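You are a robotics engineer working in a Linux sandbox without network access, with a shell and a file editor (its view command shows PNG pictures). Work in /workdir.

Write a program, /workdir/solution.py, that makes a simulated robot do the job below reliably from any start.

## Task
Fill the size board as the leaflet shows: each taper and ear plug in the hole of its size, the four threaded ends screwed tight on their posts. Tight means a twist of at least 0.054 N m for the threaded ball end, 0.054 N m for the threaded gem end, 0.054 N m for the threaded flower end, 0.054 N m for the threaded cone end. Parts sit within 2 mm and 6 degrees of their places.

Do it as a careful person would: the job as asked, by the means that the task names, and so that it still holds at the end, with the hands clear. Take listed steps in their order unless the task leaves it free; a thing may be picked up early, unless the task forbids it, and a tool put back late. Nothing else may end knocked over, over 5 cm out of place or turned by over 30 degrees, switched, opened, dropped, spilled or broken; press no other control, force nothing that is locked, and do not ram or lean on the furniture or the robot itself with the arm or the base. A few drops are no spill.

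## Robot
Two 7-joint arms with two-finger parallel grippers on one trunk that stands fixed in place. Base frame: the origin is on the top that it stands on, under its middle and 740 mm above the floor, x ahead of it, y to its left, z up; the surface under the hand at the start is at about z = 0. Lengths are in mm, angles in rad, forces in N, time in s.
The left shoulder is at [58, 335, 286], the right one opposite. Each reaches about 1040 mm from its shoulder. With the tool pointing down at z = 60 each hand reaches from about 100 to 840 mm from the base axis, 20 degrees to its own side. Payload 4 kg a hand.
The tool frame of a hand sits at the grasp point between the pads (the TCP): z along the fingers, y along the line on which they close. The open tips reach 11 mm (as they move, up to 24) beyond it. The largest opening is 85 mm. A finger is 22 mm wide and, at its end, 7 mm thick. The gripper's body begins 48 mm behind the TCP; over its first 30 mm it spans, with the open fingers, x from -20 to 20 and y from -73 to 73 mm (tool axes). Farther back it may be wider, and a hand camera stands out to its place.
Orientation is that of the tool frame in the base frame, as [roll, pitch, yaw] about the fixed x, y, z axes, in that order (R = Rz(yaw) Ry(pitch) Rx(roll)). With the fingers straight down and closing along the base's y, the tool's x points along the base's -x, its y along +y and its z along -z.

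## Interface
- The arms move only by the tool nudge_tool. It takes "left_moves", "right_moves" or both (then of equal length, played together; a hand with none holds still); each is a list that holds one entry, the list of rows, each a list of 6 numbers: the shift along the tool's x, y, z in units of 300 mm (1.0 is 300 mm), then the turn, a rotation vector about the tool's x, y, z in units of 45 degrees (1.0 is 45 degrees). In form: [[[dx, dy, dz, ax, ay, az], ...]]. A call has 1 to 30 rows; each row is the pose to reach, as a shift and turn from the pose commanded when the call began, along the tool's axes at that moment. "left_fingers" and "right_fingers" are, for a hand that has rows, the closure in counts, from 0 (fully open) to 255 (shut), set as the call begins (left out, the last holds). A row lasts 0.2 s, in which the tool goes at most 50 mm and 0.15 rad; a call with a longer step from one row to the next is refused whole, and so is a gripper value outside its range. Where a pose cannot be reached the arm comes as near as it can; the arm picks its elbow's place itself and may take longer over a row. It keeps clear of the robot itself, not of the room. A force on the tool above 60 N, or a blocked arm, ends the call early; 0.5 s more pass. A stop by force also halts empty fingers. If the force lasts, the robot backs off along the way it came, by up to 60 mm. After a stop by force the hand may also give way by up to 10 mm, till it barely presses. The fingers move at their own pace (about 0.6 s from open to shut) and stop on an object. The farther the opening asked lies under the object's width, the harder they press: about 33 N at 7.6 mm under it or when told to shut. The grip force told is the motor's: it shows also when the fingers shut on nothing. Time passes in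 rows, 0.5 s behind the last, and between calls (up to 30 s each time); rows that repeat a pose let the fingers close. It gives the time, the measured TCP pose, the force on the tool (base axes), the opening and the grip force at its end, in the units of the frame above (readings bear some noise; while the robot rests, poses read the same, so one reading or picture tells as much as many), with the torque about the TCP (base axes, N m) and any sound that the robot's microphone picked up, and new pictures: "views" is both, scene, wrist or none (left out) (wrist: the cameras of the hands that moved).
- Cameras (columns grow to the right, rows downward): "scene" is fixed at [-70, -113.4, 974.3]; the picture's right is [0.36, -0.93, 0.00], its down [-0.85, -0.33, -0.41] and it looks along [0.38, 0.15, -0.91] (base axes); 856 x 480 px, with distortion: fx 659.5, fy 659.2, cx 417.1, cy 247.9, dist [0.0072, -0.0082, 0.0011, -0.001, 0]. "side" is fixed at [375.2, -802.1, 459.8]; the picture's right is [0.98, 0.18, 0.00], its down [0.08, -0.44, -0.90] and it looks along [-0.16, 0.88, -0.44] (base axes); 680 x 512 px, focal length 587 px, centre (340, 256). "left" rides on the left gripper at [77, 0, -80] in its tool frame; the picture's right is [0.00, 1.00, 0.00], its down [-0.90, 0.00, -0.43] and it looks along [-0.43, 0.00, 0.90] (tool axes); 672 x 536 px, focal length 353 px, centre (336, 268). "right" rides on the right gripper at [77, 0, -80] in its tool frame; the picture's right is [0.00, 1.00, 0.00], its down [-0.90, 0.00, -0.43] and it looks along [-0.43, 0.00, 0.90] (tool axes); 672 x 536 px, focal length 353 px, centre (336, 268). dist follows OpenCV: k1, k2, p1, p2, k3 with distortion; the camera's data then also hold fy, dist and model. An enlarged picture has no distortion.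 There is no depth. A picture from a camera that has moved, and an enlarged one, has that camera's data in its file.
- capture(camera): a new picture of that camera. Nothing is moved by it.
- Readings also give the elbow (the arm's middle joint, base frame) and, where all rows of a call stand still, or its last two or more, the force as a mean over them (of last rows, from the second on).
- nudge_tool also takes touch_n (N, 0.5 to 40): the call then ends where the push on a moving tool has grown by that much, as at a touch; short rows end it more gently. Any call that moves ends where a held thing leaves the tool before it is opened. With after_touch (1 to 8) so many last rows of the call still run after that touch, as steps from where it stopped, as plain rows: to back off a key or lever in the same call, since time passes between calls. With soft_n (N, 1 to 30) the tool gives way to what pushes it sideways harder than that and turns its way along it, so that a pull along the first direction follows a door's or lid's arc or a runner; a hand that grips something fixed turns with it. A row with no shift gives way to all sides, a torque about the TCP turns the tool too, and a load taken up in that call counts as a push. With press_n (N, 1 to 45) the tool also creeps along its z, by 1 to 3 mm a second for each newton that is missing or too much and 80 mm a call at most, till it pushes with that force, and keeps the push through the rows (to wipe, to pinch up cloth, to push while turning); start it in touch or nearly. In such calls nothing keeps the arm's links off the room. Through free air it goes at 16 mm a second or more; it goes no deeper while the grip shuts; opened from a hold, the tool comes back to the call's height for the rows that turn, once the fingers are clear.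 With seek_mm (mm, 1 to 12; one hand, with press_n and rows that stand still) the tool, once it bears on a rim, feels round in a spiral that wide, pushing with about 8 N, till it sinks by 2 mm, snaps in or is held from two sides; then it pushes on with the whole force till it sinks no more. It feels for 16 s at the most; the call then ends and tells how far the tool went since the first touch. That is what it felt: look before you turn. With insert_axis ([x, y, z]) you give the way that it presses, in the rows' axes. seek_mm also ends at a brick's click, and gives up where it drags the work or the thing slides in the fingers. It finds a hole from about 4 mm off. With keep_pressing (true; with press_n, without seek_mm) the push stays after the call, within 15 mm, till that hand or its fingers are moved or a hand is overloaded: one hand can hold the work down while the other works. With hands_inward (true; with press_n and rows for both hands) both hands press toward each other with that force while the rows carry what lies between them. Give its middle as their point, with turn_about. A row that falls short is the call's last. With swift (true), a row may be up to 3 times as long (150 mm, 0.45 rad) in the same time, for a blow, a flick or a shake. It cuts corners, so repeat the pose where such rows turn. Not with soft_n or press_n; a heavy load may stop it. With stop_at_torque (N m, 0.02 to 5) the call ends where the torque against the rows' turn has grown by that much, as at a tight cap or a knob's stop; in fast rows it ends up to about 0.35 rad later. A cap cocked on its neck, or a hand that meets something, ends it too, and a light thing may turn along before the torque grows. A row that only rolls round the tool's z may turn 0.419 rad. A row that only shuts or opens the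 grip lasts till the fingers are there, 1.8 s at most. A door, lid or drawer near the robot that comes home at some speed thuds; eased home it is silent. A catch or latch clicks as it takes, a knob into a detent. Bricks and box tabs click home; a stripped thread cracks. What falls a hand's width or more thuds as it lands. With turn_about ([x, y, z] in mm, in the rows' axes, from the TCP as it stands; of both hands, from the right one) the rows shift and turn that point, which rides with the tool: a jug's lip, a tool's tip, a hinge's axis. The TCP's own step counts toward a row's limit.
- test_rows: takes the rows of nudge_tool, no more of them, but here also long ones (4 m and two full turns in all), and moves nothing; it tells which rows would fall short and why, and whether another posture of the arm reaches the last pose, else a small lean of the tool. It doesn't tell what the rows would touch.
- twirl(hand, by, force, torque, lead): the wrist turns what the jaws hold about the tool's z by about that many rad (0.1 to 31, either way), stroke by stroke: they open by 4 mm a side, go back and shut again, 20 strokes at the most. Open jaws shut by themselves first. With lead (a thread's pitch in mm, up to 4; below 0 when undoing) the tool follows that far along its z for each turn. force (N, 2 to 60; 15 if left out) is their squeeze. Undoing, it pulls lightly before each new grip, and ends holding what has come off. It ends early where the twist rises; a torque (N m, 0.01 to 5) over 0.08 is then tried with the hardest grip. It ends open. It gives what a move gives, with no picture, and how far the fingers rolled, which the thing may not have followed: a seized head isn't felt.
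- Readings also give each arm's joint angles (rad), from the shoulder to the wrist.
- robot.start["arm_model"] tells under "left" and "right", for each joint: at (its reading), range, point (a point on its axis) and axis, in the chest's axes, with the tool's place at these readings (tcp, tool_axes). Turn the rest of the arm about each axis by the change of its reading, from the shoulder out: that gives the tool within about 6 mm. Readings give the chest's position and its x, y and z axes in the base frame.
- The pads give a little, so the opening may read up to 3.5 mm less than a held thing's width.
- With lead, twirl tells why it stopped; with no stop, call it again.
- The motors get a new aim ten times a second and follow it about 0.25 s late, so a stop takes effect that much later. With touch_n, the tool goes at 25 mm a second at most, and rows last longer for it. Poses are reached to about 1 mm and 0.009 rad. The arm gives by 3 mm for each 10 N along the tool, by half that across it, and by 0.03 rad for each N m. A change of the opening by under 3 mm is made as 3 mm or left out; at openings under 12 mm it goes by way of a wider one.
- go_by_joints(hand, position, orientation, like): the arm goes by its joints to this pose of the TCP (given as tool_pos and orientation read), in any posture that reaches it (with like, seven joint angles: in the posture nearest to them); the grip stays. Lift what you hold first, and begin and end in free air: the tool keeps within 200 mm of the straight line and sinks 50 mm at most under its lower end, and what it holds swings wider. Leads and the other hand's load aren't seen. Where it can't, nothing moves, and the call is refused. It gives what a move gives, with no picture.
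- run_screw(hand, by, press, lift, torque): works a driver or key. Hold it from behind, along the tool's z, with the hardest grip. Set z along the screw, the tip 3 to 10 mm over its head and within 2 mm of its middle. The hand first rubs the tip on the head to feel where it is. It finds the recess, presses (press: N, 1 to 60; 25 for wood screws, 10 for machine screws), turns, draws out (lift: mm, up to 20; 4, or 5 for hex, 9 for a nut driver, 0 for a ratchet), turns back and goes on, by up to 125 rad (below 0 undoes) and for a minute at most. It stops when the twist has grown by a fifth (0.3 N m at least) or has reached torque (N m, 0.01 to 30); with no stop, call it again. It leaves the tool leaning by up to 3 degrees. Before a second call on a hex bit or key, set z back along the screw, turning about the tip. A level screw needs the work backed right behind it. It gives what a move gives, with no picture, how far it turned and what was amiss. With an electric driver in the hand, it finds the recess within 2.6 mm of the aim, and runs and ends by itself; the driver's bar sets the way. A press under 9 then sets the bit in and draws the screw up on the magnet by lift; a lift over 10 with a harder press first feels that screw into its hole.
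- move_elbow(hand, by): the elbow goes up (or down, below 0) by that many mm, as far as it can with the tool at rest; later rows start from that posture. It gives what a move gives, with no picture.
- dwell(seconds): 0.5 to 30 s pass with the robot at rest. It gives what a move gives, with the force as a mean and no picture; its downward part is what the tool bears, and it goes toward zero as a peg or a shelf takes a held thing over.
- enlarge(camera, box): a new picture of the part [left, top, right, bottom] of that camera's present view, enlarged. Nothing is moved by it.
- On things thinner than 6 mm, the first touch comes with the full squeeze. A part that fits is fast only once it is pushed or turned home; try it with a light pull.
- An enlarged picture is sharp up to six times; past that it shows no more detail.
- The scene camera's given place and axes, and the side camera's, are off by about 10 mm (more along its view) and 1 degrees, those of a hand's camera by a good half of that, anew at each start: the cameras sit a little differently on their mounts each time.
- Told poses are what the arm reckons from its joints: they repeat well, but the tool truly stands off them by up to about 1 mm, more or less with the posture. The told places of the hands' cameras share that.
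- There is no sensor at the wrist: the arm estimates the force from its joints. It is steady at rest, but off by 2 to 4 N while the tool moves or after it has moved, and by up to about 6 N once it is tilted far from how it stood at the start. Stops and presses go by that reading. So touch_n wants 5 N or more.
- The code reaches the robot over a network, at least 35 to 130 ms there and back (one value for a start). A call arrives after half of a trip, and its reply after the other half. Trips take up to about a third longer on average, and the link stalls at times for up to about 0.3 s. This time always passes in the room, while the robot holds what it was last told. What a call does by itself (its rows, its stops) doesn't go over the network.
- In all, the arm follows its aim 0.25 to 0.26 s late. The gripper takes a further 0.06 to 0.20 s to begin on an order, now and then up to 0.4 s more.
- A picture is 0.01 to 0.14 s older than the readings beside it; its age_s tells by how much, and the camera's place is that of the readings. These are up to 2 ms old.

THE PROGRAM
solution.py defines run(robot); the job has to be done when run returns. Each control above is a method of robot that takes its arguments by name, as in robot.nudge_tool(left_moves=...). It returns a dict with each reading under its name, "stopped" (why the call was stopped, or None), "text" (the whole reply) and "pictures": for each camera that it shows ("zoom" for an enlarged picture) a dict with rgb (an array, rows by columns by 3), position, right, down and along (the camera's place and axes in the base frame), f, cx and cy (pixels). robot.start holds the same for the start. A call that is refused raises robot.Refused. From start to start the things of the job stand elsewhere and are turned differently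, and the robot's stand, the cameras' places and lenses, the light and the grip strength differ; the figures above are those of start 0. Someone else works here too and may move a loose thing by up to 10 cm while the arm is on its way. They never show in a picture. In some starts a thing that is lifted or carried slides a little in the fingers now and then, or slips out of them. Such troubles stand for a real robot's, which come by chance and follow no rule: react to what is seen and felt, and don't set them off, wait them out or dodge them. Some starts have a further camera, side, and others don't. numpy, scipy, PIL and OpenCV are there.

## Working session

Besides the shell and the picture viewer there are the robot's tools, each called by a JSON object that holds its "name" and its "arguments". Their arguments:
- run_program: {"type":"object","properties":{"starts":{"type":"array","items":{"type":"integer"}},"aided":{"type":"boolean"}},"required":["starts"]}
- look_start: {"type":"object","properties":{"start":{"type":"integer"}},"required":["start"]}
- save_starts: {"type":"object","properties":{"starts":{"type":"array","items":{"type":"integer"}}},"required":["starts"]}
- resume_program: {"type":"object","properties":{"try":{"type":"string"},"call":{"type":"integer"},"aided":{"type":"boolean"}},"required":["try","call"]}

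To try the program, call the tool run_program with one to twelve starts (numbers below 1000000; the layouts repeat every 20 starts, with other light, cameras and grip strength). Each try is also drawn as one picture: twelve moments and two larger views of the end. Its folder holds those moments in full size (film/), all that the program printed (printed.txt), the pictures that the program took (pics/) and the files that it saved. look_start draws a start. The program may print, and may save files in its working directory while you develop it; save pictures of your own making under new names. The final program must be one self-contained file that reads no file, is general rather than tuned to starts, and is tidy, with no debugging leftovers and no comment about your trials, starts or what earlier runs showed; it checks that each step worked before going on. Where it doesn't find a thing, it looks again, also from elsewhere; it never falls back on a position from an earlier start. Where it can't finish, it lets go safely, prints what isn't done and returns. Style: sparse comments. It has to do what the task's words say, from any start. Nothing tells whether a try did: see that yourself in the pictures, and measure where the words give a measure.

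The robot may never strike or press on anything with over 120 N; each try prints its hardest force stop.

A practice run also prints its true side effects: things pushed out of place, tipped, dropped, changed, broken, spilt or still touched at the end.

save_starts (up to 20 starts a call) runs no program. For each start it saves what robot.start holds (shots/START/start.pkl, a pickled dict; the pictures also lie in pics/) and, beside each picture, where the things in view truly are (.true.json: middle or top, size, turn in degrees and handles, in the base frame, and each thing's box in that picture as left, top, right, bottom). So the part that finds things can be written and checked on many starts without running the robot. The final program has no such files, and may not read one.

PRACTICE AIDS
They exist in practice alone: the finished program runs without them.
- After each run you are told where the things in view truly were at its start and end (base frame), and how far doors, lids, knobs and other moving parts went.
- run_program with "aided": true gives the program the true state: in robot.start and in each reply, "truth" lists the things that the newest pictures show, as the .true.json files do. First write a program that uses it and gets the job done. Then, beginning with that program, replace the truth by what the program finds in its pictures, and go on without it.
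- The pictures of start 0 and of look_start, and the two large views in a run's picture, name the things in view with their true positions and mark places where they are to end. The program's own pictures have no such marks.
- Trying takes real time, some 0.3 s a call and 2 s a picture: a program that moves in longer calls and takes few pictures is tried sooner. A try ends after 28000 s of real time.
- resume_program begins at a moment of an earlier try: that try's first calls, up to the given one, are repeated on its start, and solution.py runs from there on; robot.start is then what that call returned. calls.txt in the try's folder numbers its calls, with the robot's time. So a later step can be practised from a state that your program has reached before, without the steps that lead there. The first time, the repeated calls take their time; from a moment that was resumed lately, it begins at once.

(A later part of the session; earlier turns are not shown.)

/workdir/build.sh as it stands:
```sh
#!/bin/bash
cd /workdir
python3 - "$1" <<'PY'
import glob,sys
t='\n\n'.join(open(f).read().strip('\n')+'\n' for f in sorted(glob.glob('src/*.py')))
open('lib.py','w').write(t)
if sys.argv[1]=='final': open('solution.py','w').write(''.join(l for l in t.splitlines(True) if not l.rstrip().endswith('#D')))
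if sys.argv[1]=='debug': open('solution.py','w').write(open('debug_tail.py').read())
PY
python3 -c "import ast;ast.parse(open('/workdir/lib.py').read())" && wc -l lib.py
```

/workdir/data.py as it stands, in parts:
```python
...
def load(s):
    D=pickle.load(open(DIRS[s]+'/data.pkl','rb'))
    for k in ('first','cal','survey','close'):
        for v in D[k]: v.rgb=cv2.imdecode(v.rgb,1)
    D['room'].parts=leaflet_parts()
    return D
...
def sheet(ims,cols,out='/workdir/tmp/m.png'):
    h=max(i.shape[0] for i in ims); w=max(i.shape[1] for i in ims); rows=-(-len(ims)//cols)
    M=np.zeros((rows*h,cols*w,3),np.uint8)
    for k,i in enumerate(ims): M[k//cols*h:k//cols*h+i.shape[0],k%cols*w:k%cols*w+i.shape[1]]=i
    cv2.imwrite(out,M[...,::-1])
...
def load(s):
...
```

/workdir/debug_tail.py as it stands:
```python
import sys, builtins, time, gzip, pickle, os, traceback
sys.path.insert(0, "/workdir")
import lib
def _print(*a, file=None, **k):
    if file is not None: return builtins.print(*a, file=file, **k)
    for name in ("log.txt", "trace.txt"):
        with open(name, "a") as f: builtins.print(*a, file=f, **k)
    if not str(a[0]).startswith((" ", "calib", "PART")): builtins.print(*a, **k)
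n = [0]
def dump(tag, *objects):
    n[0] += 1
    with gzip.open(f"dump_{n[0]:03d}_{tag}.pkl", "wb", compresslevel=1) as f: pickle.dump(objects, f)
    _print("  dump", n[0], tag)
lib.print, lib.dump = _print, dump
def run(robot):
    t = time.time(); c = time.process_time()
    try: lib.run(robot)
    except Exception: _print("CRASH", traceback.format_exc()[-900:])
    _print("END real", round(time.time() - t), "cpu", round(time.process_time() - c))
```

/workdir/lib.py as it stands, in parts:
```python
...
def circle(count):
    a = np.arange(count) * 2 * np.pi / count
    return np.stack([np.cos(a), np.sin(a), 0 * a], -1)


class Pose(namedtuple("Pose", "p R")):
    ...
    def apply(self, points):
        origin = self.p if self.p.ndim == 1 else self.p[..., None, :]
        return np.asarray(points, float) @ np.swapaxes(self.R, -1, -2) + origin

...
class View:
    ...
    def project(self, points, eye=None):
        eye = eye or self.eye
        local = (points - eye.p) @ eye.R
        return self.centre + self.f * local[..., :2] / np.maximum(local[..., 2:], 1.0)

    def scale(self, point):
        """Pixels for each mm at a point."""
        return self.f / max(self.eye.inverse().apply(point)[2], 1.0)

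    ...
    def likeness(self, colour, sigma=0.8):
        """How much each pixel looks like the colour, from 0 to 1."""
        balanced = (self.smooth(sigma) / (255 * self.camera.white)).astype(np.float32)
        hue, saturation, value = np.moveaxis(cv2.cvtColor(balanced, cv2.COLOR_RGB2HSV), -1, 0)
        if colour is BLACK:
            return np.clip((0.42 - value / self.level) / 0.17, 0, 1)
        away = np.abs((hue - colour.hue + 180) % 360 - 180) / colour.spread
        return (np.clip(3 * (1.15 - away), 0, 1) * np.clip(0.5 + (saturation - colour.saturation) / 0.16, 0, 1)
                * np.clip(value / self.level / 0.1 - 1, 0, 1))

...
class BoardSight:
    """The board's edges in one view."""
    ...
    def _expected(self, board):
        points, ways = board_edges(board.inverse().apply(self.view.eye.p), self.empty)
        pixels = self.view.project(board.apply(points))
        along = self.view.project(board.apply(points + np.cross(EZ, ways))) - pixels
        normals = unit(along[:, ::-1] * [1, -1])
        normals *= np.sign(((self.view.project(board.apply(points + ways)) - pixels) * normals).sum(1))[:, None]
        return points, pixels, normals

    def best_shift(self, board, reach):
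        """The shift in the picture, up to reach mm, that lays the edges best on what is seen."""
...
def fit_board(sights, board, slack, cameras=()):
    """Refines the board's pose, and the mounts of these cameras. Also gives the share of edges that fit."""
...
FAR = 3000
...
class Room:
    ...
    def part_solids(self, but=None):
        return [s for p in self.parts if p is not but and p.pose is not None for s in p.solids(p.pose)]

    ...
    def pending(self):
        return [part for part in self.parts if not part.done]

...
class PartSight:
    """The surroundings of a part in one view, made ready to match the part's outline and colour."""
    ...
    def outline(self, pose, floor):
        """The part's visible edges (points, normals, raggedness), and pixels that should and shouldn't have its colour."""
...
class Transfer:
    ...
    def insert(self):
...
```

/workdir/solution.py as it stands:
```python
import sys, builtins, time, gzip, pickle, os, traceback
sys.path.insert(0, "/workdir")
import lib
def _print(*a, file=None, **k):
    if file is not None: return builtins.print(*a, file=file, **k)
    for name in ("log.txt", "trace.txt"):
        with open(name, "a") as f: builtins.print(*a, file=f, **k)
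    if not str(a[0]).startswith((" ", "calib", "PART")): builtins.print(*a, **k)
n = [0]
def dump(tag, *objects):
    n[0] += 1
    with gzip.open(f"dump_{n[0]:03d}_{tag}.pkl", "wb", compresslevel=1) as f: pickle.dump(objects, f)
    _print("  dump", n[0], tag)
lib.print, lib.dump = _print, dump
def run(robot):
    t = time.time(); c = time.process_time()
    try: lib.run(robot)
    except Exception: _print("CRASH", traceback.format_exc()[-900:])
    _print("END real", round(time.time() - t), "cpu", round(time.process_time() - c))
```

```bash
cd /workdir; awk '/PART 20 mm taper 529/{f=1} /PART 12 mm ear plug 654/{f=0} f' runs/014_start0/log.txt | cut -c1-200 | sed -n '10,42p;58,80p'; grep -c . runs/014_start0/log.txt; grep "  board\|  check" runs/014_start0/trace.txt | tr '\n' ';' | cut -c1-2500
```

```text
543.4 dwell left {'seconds': 0.5} [306.2, 375.6, 127.4] [3.14, 0.002, 0.742] F [-0.5, 0.4, -0.2] w 33.6 
  near 0.7 [ 0.7 -0.1  0. ]
545.0 nudge_tool left {} [306.8, 375.8, 122.4] [3.14, 0.002, 0.949] F [-1.9, -0.9, 1.9] w 33.6 
548.8 nudge_tool left {'touch_n': 10} [306.5, 375.5, 45.2] [3.14, 0.002, 0.949] F [-0.3, -2.1, 3.0] w 33.6 
550.6 nudge_tool left {'left_fingers': 255} [306.5, 375.5, 45.2] [3.14, 0.002, 0.949] F [-0.3, -2.0, 3.1] w 20.0 
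  grip 20.0 19.8 [-0.6 -0.1  0.1]
551.6 nudge_tool left {} [307.2, 376.0, 49.1] [3.14, 0.002, 0.949] F [-0.8, -1.7, 1.9] w 20.0 
553.0 nudge_tool left {} [306.8, 375.8, 79.1] [3.14, 0.002, 0.949] F [-0.5, -1.4, 0.7] w 20.0 
554.0 dwell left {'seconds': 0.5} [306.7, 375.8, 78.9] [3.14, 0.002, 0.949] F [-0.5, -1.4, 0.6] w 20.0 
  held 0.66 [-1.  -0.1 -0.1] [-0.  -0.5 -0. ] w 20.0
  dump 4 held
556.0 go_by_joints left {} [307.0, 375.6, 149.3] [3.14, 0.002, 0.949] F [0.9, -2.4, -0.7] w 20.0 
558.1 go_by_joints left {} [379.3, 221.3, 172.8] [-3.121, -0.021, 0.009] F [1.9, -1.6, 0.5] w 20.0 
560.3 go_by_joints left {} [337.5, 19.1, 196.3] [-3.086, -0.021, -0.927] F [-0.4, 0.4, -0.5] w 20.0 
561.5 go_by_joints left {} [305.8, -64.5, 145.2] [-3.14, 0.004, -1.051] F [-1.4, -2.7, 1.5] w 20.0 
562.6 dwell left {'seconds': 0.5} [305.8, -64.5, 144.9] [-3.14, 0.002, -1.051] F [-1.7, -2.9, 1.4] w 20.0 
  board 0.89 [0.6 0.1 0. ]
  held 0.7 [-0.   0.3  0.1] [0.1 0.2 0. ] w 20.0
563.9 nudge_tool left {} [307.3, -64.5, 140.0] [3.141, -0.007, -1.051] F [-1.8, -2.0, 2.2] w 20.0 
566.9 nudge_tool left {'touch_n': 12} [307.0, -64.2, 84.9] [-3.141, -0.005, -1.051] F [-1.2, -1.9, 1.4] w 20.0 
568.0 dwell left {'seconds': 0.5} [307.1, -64.3, 85.1] [-3.142, -0.007, -1.051] F [-1.3, -1.9, 1.4] w 20.0 
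  board 0.55 [ 2.7 -1.6  0. ]
  dump 5 board
  held 0.7 [-0.1  0.1  0.1] [-0.2 -0.3  0. ] w 20.0
569.4 nudge_tool left {'touch_n': 12} [307.0, -67.6, 77.5] [-3.142, -0.007, -1.051] F [-0.7, -1.5, 1.4] w 20.0 
571.2 nudge_tool left {'touch_n': 6} [306.9, -67.8, 73.2] [3.141, -0.005, -1.051] F [-0.9, -0.5, 2.4] w 20.0 stopped in row 6 (left hand): the force on the tool changed by as much as was asked; the co
  touch [-0.3 -0.3 13.9] [-0.9 -0.5  2.4]
572.9 nudge_tool left {'press_n': 8} [307.0, -67.9, 73.1] [3.141, -0.009, -1.051] F [-0.7, -0.8, 5.4] w 20.0 
  press [-0.1 -0.5 13.8] [-0.7 -0.8  5.4]
582.9 nudge_tool left {'press_n': 8, 'seek_mm': 3} [315.6, -69.0, 72.1] [-3.135, -0.012, -1.053] F [0.3, 1.3, 4.8] w 19.5 the left tool went since the first touch: [8.5, -1.1, -1.0]
  seek [ 8.9 -1.6 12.8] None
585.1 nudge_tool left {} [314.6, -68.7, 142.3] [-3.138, -0.011, -1.052] F [-1.1, -0.8, 0.6] w 19.5 
586.9 go_by_joints left {} [314.3, -68.4, 172.6] [-3.138, -0.011, -1.052] F [-1.3, -0.6, 0.4] w 19.5 
613.5 go_by_joints left {} [429.2, 322.2, 159.7] [3.14, 0.349, -1.572] F [-0.3, -0.5, 1.9] w 37.6 
614.6 dwell left {'seconds': 0.5} [429.2, 322.3, 159.8] [3.142, 0.348, -1.571] F [-0.3, -0.5, 1.9] w 37.6 
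  seen 0.8 [430.9 360.2  39.1] 0 0
  plan left board angle 0 pitch 0 open 34 cost 1.6 [307. -67. 145.]
616.9 nudge_tool left {'left_fingers': 154} [429.3, 322.3, 159.8] [3.142, 0.348, -1.572] F [-0.3, -0.5, 2.0] w 33.6 
618.9 go_by_joints left {} [430.8, 360.2, 127.0] [3.138, 0.005, -0.969] F [-1.3, -3.3, 2.2] w 33.6 
620.0 dwell left {'seconds': 0.5} [431.0, 360.1, 127.1] [3.14, 0.007, -0.97] F [-1.3, -3.3, 2.2] w 33.6 
  near 0.67 [ 0.1 -0.5 -0. ]
621.5 nudge_tool left {} [431.2, 360.0, 121.8] [3.138, -0.002, -1.192] F [-0.6, -1.6, 1.0] w 33.6 
625.4 nudge_tool left {'touch_n': 10} [430.6, 359.2, 44.7] [3.138, -0.002, -1.192] F [-0.8, -1.8, 3.8] w 33.6 
627.0 nudge_tool left {'left_fingers': 255} [430.7, 359.2, 44.8] [3.138, -0.002, -1.192] F [-0.9, -1.8, 4.0] w 19.5 
  grip 19.5 19.8 [-0.4 -0.5 -0.4]
628.0 nudge_tool left {} [430.9, 359.2, 48.9] [3.138, -0.002, -1.192] F [-0.3, -1.5, 1.3] w 19.5 
629.4 nudge_tool left {} [430.8, 359.6, 79.7] [3.138, -0.002, -1.192] F [0.2, -4.0, 2.2] w 19.5 
630.4 dwell left {'seconds': 0.5} [430.7, 359.5, 79.4] [3.138, -0.002, -1.192] F [0.1, -4.0, 2.2] w 19.5 
  held 0.69 [-0.5 -0.2 -0.2] [ 0.  -0.8 -0. ] w 19.5
632.3 go_by_joints left {} [422.6, 336.7, 170.1] [-3.13, 0.098, -1.393] F [-0.1, -2.1, -0.3] w 19.5 
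635.2 go_by_joints left {} [341.3, 10.1, 198.2] [-3.1, 0.042, -2.07] F [-0.1, -0.6, 0.2] w 19.5 
636.4 go_by_joints left {} [306.6, -68.1, 144.8] [-3.138, 0.002, -2.133] F [-0.9, 0.1, 0.5] w 19.5 
637.4 dwell left {'seconds': 0.5} [306.5, -67.8, 145.0] [-3.14, 0.0, -2.133] F [-0.9, -0.1, 0.3] w 19.5 
  board 0.93 [-3.1  1.3  0. ]
  dump 6 board
  held 0.71 [-0.3 -0.2 -0. ] [ 0.1 -2.5 -0. ] w 19.5
880
  board 1.0 [-0.3  0.2  0. ];  board 1.0 [-0.4  0.2  0. ];  board 1.0 [ 0.2 -0.3  0. ];  check 12 mm taper 0.85 [ 0.2 -0.2 -0. ];  board 0.99 [0.7 0.3 0. ];  board 0.98 [-0.2  0.1  0. ];  board 1.0 [-0.2  0.   0. ];  check 14 mm taper 0.84 [ 0.3 -0.1 -0. ];  board 1.0 [ 0.4 -0.4  0. ];  board 0.99 [-0.2  0.1  0. ];  board 1.0 [0.1 0.1 0. ];  check 16 mm taper 0.84 [-0.7 -1.1 -0. ];  board 0.98 [ 0.5 -0.   0. ];  board 0.98 [0.1 0.2 0. ];  board 0.98 [-0.2 -0.2  0. ];  check 18 mm taper 0.85 [ 0.4 -1.5 -0. ];  board 0.89 [0.6 0.1 0. ];  board 0.55 [ 2.7 -1.6  0. ];  board 0.93 [-3.1  1.3  0. ];  board 0.87 [0.2 0.3 0. ];  board 0.92 [-0.1 -0.4  0. ];  check 20 mm taper 0.76 [-0.9 -1.2 -0. ];  board 0.97 [-1.2  0.4  0. ];  board 0.95 [-0.2 -0.3  0. ];  board 0.99 [-0.   0.2  0. ];  check 12 mm ear plug 0.82 [-0.6 -0.4  0. ];  board 0.96 [ 0.3 -0.3  0. ];  board 0.99 [ 0.1 -0.   0. ];  board 0.98 [0.2 0.  0. ];  check 14 mm ear plug 0.93 [0.5 0.3 0. ];  board 0.98 [0.2 0.3 0. ];  board 0.9 [ 0.1 -0.1  0. ];  board 0.96 [0.  0.2 0. ];  check 16 mm ear plug 0.93 [ 0.5 -0.3  0. ];  board 0.99 [ 0.1 -0.2  0. ];  board 0.99 [ 0.2 -0.   0. ];  board 0.98 [-0.1 -0.   0. ];  check 18 mm ear plug 0.93 [ 0.3 -0.2  0. ];  board 0.98 [-0.   0.1  0. ];  board 0.98 [ 0.2 -0.1  0. ];  board 0.99 [-0.1  0.3  0. ];  check 20 mm ear plug 0.95 [0.2 0.2 0. ];  board 0.88 [-0.2 -0.4  0. ];  board 0.85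 [-0.5  0.   0. ];  board 0.99 [-0.3 -0.2  0. ];  check threaded ball end 0.87 [-0.3  0.1 -0. ];  board 0.91 [ 0.8 -0.1  0. ];  board 0.9 [-0.4  0.1  0. ];  board 0.89 [-0.1 -0.   0. ];  check threaded gem end 0.85 [ 0.1 -0.4 -0. ];  board 0.98 [0.3 0.4 0. ];  board 0.99 [ 0.  -0.3  0. ];  board 1.0 [0.  0.2 0. ];  check threaded flower end 0.91 [ 0.1  0.2 -0. ];
```

```bash
cd /workdir; cat tmp/t_dbg.py | head -40; cat data.py | head -60
```

```text
import sys; sys.path.insert(0,'/workdir')
from data import *
ims=[]
for s,k in [(2,4),(3,4),(8,4),(3,0),(0,4),(0,3),(7,3),(0,12),(2,12),(0,10)]:
    D=load(s); V={name_of(v.truth):v for v in D['close']}; room=D['room']; p=room.parts[k]; c=np.array(V[p.name].truth['centre'])
    S=find_part(D['survey']+[V[p.name]],p,room,near=c)
    if not S: print('none'); continue
    sg=S[0]; print(s,p.name,round(sg.score,2),sg.pose.apply(p.middle)-c,sg.pose.axis)
    row=[]
    for w in Witnesses(D['survey']+[V[p.name]],p,room).of(sg.pose):
        sc,shift=w.search(sg.pose,sg.floor,2); w.slip(shift/3)
        P,N,I,O=w.outline(sg.pose,sg.floor); im=cv2.resize(w.view.rgb,None,fx=2,fy=2)
        for pts,col in ((w.view.project(sg.pose.apply(P)),(255,255,255)),(I,(255,0,0)),(O,(0,0,255))):
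            for q in np.rint(pts*2+.5).astype(int): 
                if 0<=q.min() and q.max()<len(im): im[q[1],q[0]]=col
        m=len(im)//2; h=110 if k<5 else 90; im=im[m-h:m+h,m-h:m+h].copy(); cv2.putText(im,'%.2f'%sc,(2,12),0,.45,(255,255,255)); row.append(im)
    ims+=row+[np.zeros((20,20,3),np.uint8)]*(3-len(row))
sheet(ims,6)
import sys,pickle,glob,time; sys.path.insert(0,'/workdir')
from lib import *
np.set_printoptions(precision=2,suppress=True,linewidth=170)
DIRS={int(d.split('start')[1]):d for d in glob.glob('/workdir/runs/010_start*')+glob.glob('/workdir/runs/011_start*')}
def load(s):
    D=pickle.load(open(DIRS[s]+'/data.pkl','rb'))
    for k in ('first','cal','survey','close'):
        for v in D[k]: v.rgb=cv2.imdecode(v.rgb,1)
    D['room'].parts=leaflet_parts()
    return D
def sh(p): return None if p is None else (p.p[:2].round(1).tolist(),round(float(np.degrees(np.arctan2(p.R[1,0],p.R[0,0]))),1))
def name_of(t):
    if 'stretch' in t['name']: return '%d mm taper'%t['size'][0]
    if 'plug' in t['name']: return '%d mm ear plug'%(t['size'][0]-2)
    return t['name']
def sheet(ims,cols,out='/workdir/tmp/m.png'):
    h=max(i.shape[0] for i in ims); w=max(i.shape[1] for i in ims); rows=-(-len(ims)//cols)
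    M=np.zeros((rows*h,cols*w,3),np.uint8)
    for k,i in enumerate(ims): M[k//cols*h:k//cols*h+i.shape[0],k%cols*w:k%cols*w+i.shape[1]]=i
    cv2.imwrite(out,M[...,::-1])
def recal(D):
    room=D['room']; S=[BoardSight(v,room.pending(),[]) for v in D['cal']]
    room.board,q=fit_board(S,room.board,5,[D['cal'][0].camera,D['cal'][-1].camera]); return D
_load=load
def load(s):
    import os
    f=f'/workdir/tmp/cal_{s}.pkl'; D=_load(s); cams=[D['cal'][0].camera,D['cal'][-1].camera]
    if not os.path.exists(f):
        assert 0; recal(D); pickle.dump((D['room'].board,[c.mount for c in cams]),open(f,'wb'))
    D['room'].board,m=pickle.load(open(f,'rb'))
    for c,k in zip(cams,m): c.mount=k
    for k in ('first','cal','survey','close'):
        for v in D[k]: v.shown=~v.covered(v.body+finger_solids(v.tool,v.width)); v.level=float(np.percentile(v.rgb.max(-1),70))/255
    for c in cams: c.white=np.median(np.vstack([BoardSight(v,[],[]).white(D['room'].board) for v in D['cal'] if v.camera is c]),0)
    return D
def crop(v,c,mm=40,px=130):
    u=v.project(np.array(c,float)); k=px/(mm*v.scale(np.array(c,float)))
    return cv2.warpAffine(v.rgb,np.array([[k,0,px/2-k*u[0]],[0,k,px/2-k*u[1]]]),(px,px),flags=cv2.INTER_LINEAR),k,u

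def draw(v,c,part,sg,mm,px=132,txt=''):
    im,k,u=crop(v,c,mm,px)
    if sg:
        P=PartSight(v,part,sg.pose.apply(part.middle)).outline(sg.pose,sg.floor)[0]
        for p in np.rint((v.project(sg.pose.apply(P))-u)*k+px/2).astype(int):
            if 0<=p.min() and p.max()<px: im[p[1],p[0]]=(0,255,255)
    cv2.putText(im,txt,(1,10),0,0.36,(255,255,255),1); return im
```

```bash
cd /workdir; cat > tmp/t_board.py <<'E'
import sys,gzip,pickle; sys.path.insert(0,'/workdir')
import numpy as np, cv2, lib
from lib import *
ims=[]
for f in sys.argv[1:]:
    view,room,slack,hiding=pickle.load(gzip.open(f))
    s=BoardSight(view,room.pending(),room.part_solids()+list(hiding))
    print('shift',s.best_shift(room.board,slack)/view.scale(room.board.p))
    b,share=fit_board([s],room.board,slack)
    print(f,share,(b.p-room.board.p).round(1),s.count,len(s.points))
    im=cv2.resize(view.rgb,None,fx=2,fy=2,interpolation=cv2.INTER_CUBIC)
    im[cv2.resize((~s.clear).astype(np.uint8),None,fx=2,fy=2)>0]//=2
    pts,px,n=s._expected(room.board)
    for p in px: cv2.circle(im,tuple(np.rint(2*p+0.5).astype(int)),1,(0,255,0),-1)
    for p in s.pixels: cv2.circle(im,tuple(np.rint(2*p+0.5).astype(int)),1,(255,0,0),-1)
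    ims.append(im)
cv2.imwrite('tmp/o.png',np.hstack(ims)[...,::-1])
E
python3 tmp/t_board.py runs/014_start0/dump_005_board.pkl
```

```text
shift [ 0.         -0.64006962]
runs/014_start0/dump_005_board.pkl 0.5454545454545454 [ 2.7 -1.6  0. ] 132 127
```

View /workdir/tmp/o.png

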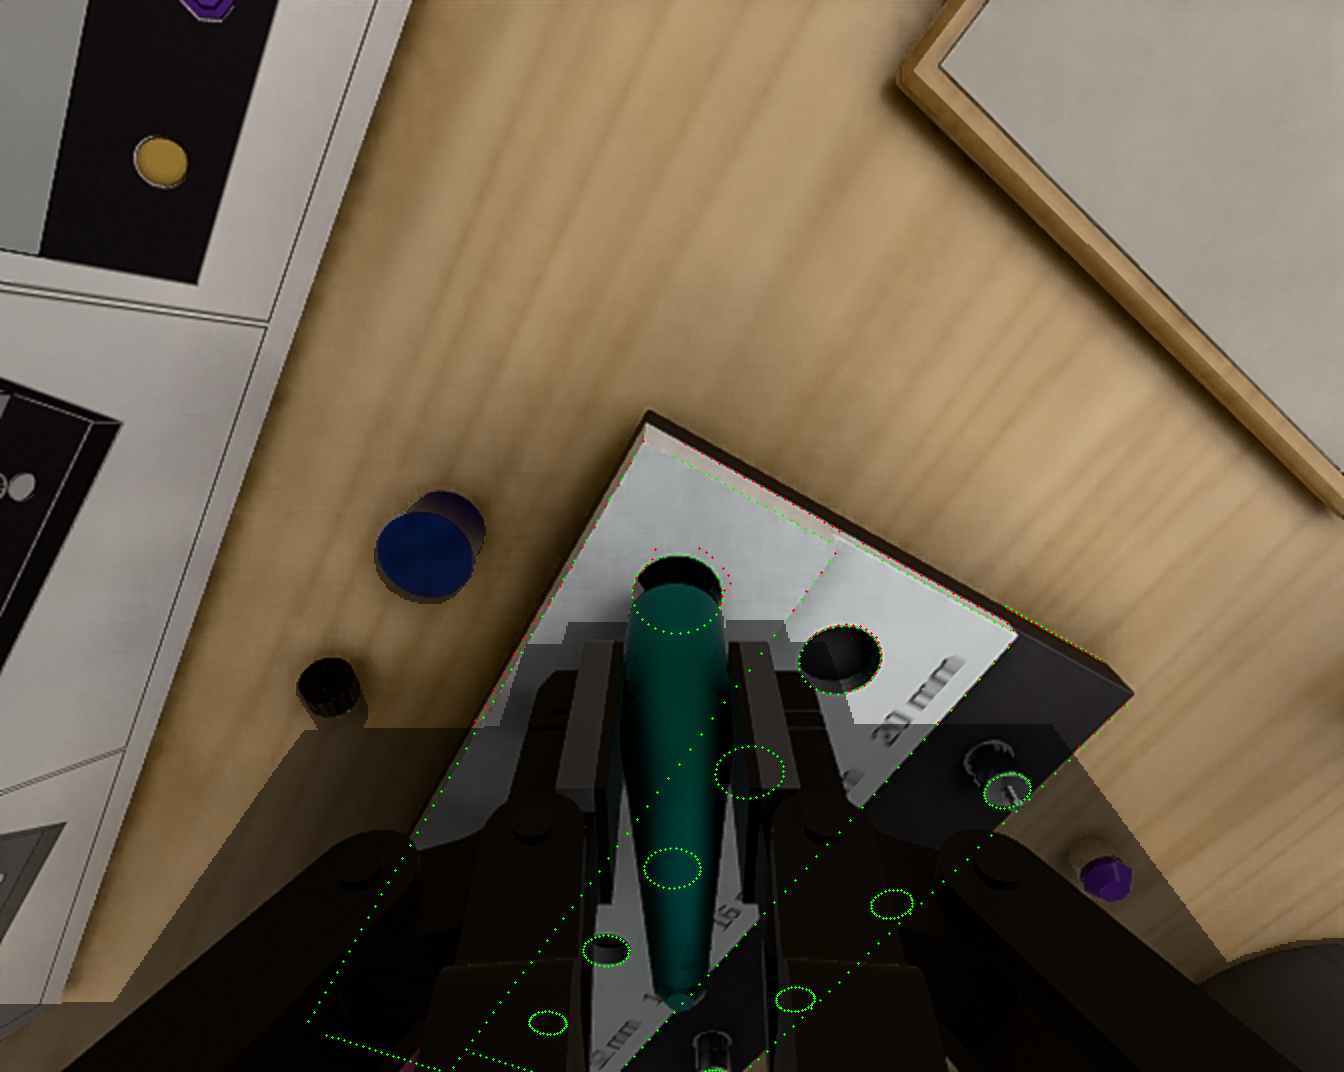

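```bash
cd /workdir; awk '/PART threaded flower end 2813/{f=1} /PART threaded flower end 2864/{f=0} f' runs/014_start1/log.txt | cut -c1-200 | tail -22; awk '/PART threaded ball end 1075/{f=1} /PART threaded gem/{f=0} f' runs/014_start0/trace.txt | grep "dump\|held"; cat > tmp/t_held.py <<'E'
import sys,gzip,pickle; sys.path.insert(0,'/workdir')
import numpy as np, cv2, lib
from data import *
ims=[]
for f in sys.argv[1:]:
    view,part,pose=pickle.load(gzip.open(f))
    s=PartSight(view,part,pose.apply(part.middle),held=True)
    im=cv2.resize(s.view.rgb,None,fx=1.5,fy=1.5,interpolation=cv2.INTER_CUBIC)
    im=(255*(im/255.)**0.7).astype(np.uint8)
    P=s.outline(pose,-FAR)[0]
    for p in s.view.project(pose.apply(P)): cv2.circle(im,tuple(np.rint(1.5*p+0.25).astype(int)),0,(0,255,0),-1)
    m=len(im)//2; ims.append(im[m-110:m+110,m-110:m+110])
sheet(ims,6,'/workdir/tmp/o.png')
E
python3 tmp/t_held.py $(grep -l . /dev/null; python3 - <<'E'
import glob,gzip,pickle,sys
sys.path.insert(0,'/workdir')
import lib
out=[]
for s in (0,2,3):
  for f in sorted(glob.glob(f'/workdir/runs/014_start{s}/dump*held.pkl')):
    v,p,_=pickle.load(gzip.open(f))
    if p.family=='end' and ('ball' in p.name or 'cone' in p.name): out.append(f)
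print(' '.join(out[:24]))
E
)
```

```text
2836.0 go_by_joints right {} [309.4, -500.5, 400.5] [-3.141, -0.003, 3.138] F [3.0, 0.9, -1.2] w 25.2 
2839.2 go_by_joints left {} [383.2, 106.1, 307.1] [2.897, 0.028, 2.225] F [-0.9, 2.4, 0.6] w 32.8 
2842.4 go_by_joints left {} [145.0, -133.5, 93.6] [3.142, 0.002, 1.442] F [0.5, -0.8, -0.4] w 32.8 
2843.7 go_by_joints left {} [144.8, -133.4, 63.1] [-3.14, 0.003, 1.442] F [-1.0, -1.1, 1.1] w 32.8 
2844.8 dwell left {'seconds': 0.5} [144.9, -133.5, 63.3] [3.142, 0.003, 1.442] F [-1.2, -1.1, 1.0] w 32.8 
  near 0.75 [ 0.  -0.7 -0. ]
2845.9 nudge_tool left {} [145.0, -133.9, 58.9] [-3.14, 0.002, 1.442] F [-1.2, 0.7, 0.2] w 32.8 
2848.0 nudge_tool left {'touch_n': 10} [144.8, -133.8, 26.3] [-3.14, 0.002, 1.442] F [-0.8, 0.8, 0.8] w 32.8 
2849.6 nudge_tool left {'left_fingers': 255} [144.8, -133.7, 26.4] [-3.14, 0.003, 1.442] F [-1.0, 0.7, 1.3] w 17.5 
  grip 17.5 17.2 [-0.1  0.5  0.1]
2850.6 nudge_tool left {} [145.5, -134.2, 30.4] [-3.14, 0.003, 1.442] F [-1.1, 0.7, 0.0] w 17.5 
2852.0 nudge_tool left {} [145.2, -133.9, 60.5] [3.142, 0.003, 1.442] F [0.1, 0.2, 0.0] w 17.5 
2853.1 dwell left {'seconds': 0.5} [145.1, -133.6, 60.2] [-3.14, 0.002, 1.442] F [0.3, 0.0, 0.2] w 17.5 
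  held 0.55 [ 0.5 -1.1 -0.3] [ 0.2  3.  -0. ] w 17.5
  dump 17 held
2856.2 go_by_joints left {} [147.9, -155.1, 346.5] [2.731, 0.332, 1.15] F [0.3, 0.9, 0.1] w 17.5 
2858.4 go_by_joints left {} [121.8, -142.9, 399.8] [2.651, 0.359, 1.007] F [1.5, 0.8, 0.0] w 17.5 
2859.5 nudge_tool left {} [121.9, -143.0, 399.7] [2.651, 0.359, 1.007] F [1.4, 0.8, 0.1] w 17.5 
2861.9 go_by_joints left {} [227.1, -112.3, 413.5] [2.66, 0.441, 1.217] F [2.8, 0.6, 1.9] w 0.0 heard: thud | stopped (left hand): the held thing left the tool; the commanded pose is now the measured 
2863.5 nudge_tool left {'left_fingers': 150} [226.7, -112.6, 413.6] [2.662, 0.441, 1.215] F [2.1, 1.6, 1.9] w 34.8 
2864.5 nudge_tool left {} [223.5, -107.7, 421.5] [2.66, 0.442, 1.215] F [1.0, 1.1, 1.6] w 34.8 
SETBACK the left arm found no way
  held 0.61 [-0.1  0.3  0.6] [ 0.   2.3 -0. ] w 14.1
  dump 10 held
  held 0.59 [ 0.4 -1.5 -0. ] [ 0.2  1.9 -0. ] w 14.1
  dump 11 held
  held 0.64 [2.  4.5 0. ] [ 0.2  0.7 -0. ] w 14.1
  dump 12 held
  seek [-0.1  3.9  1.2] stopped in row 4 (right hand): it sank and bears again, or is held from two sides; the commanded pose is now the measured oneTraceback (most recent call last):
  File "/workdir/tmp/t_held.py", line 7, in <module>
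    s=PartSight(view,part,pose.apply(part.middle),held=True)
  File "/workdir/lib.py", line 987, in __init__
    self.colour = self.view.likeness(part.colour)
                  ~~~~~~~~~~~~~~~~~~^^^^^^^^^^^^^
  File "/workdir/lib.py", line 639, in likeness
    away = np.abs((hue - colour.hue + 180) % 360 - 180) / colour.spread
                   ~~~~^~~~~~~~~~~~
TypeError: unsupported operand type(s) for -: 'float' and 'NoneType'
```

View /workdir/tmp/o.png

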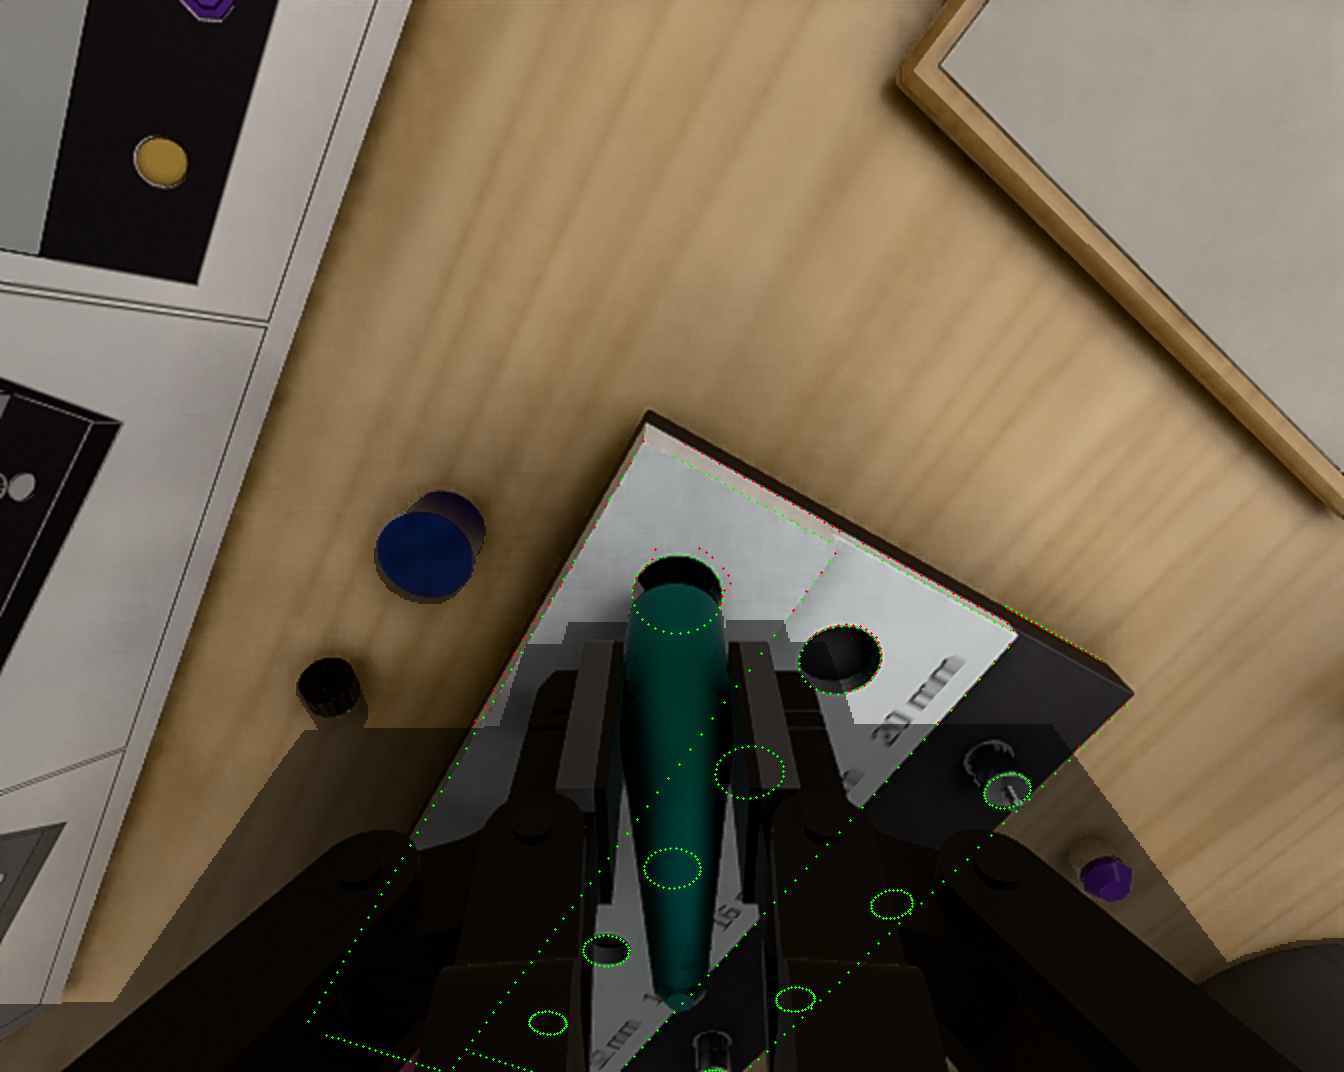

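```bash
cd /workdir; grep -i -h "refus" runs/014_start*/calls.txt | cut -c1-260 | head; awk '$0 ~ /285[0-9]\.|286[0-2]\./' runs/014_start1/calls.txt | cut -c1-330 | head -14; sed -i 's/colour is BLACK/colour == BLACK/' src/*.py; ./build.sh; python3 tmp/t_held.py $(python3 - <<'E'
import glob,gzip,pickle,sys
sys.path.insert(0,'/workdir')
import lib
out=[]
for s in (0,2,3):
  for f in sorted(glob.glob(f'/workdir/runs/014_start{s}/dump*held.pkl')):
    v,p,_=pickle.load(gzip.open(f))
    if p.family=='end' and ('ball' in p.name or 'cone' in p.name): out.append(f)
print(' '.join(out[:24]))
E
)
```

```text
1250 2850.6 s nudge_tool
1251 2852.0 s nudge_tool
1252 2853.1 s dwell
1253 2853.2 s enlarge
1254 2856.2 s go_by_joints
1255 2858.4 s go_by_joints
1256 2859.5 s nudge_tool
1257 2861.9 s go_by_joints
1757 lib.py
```

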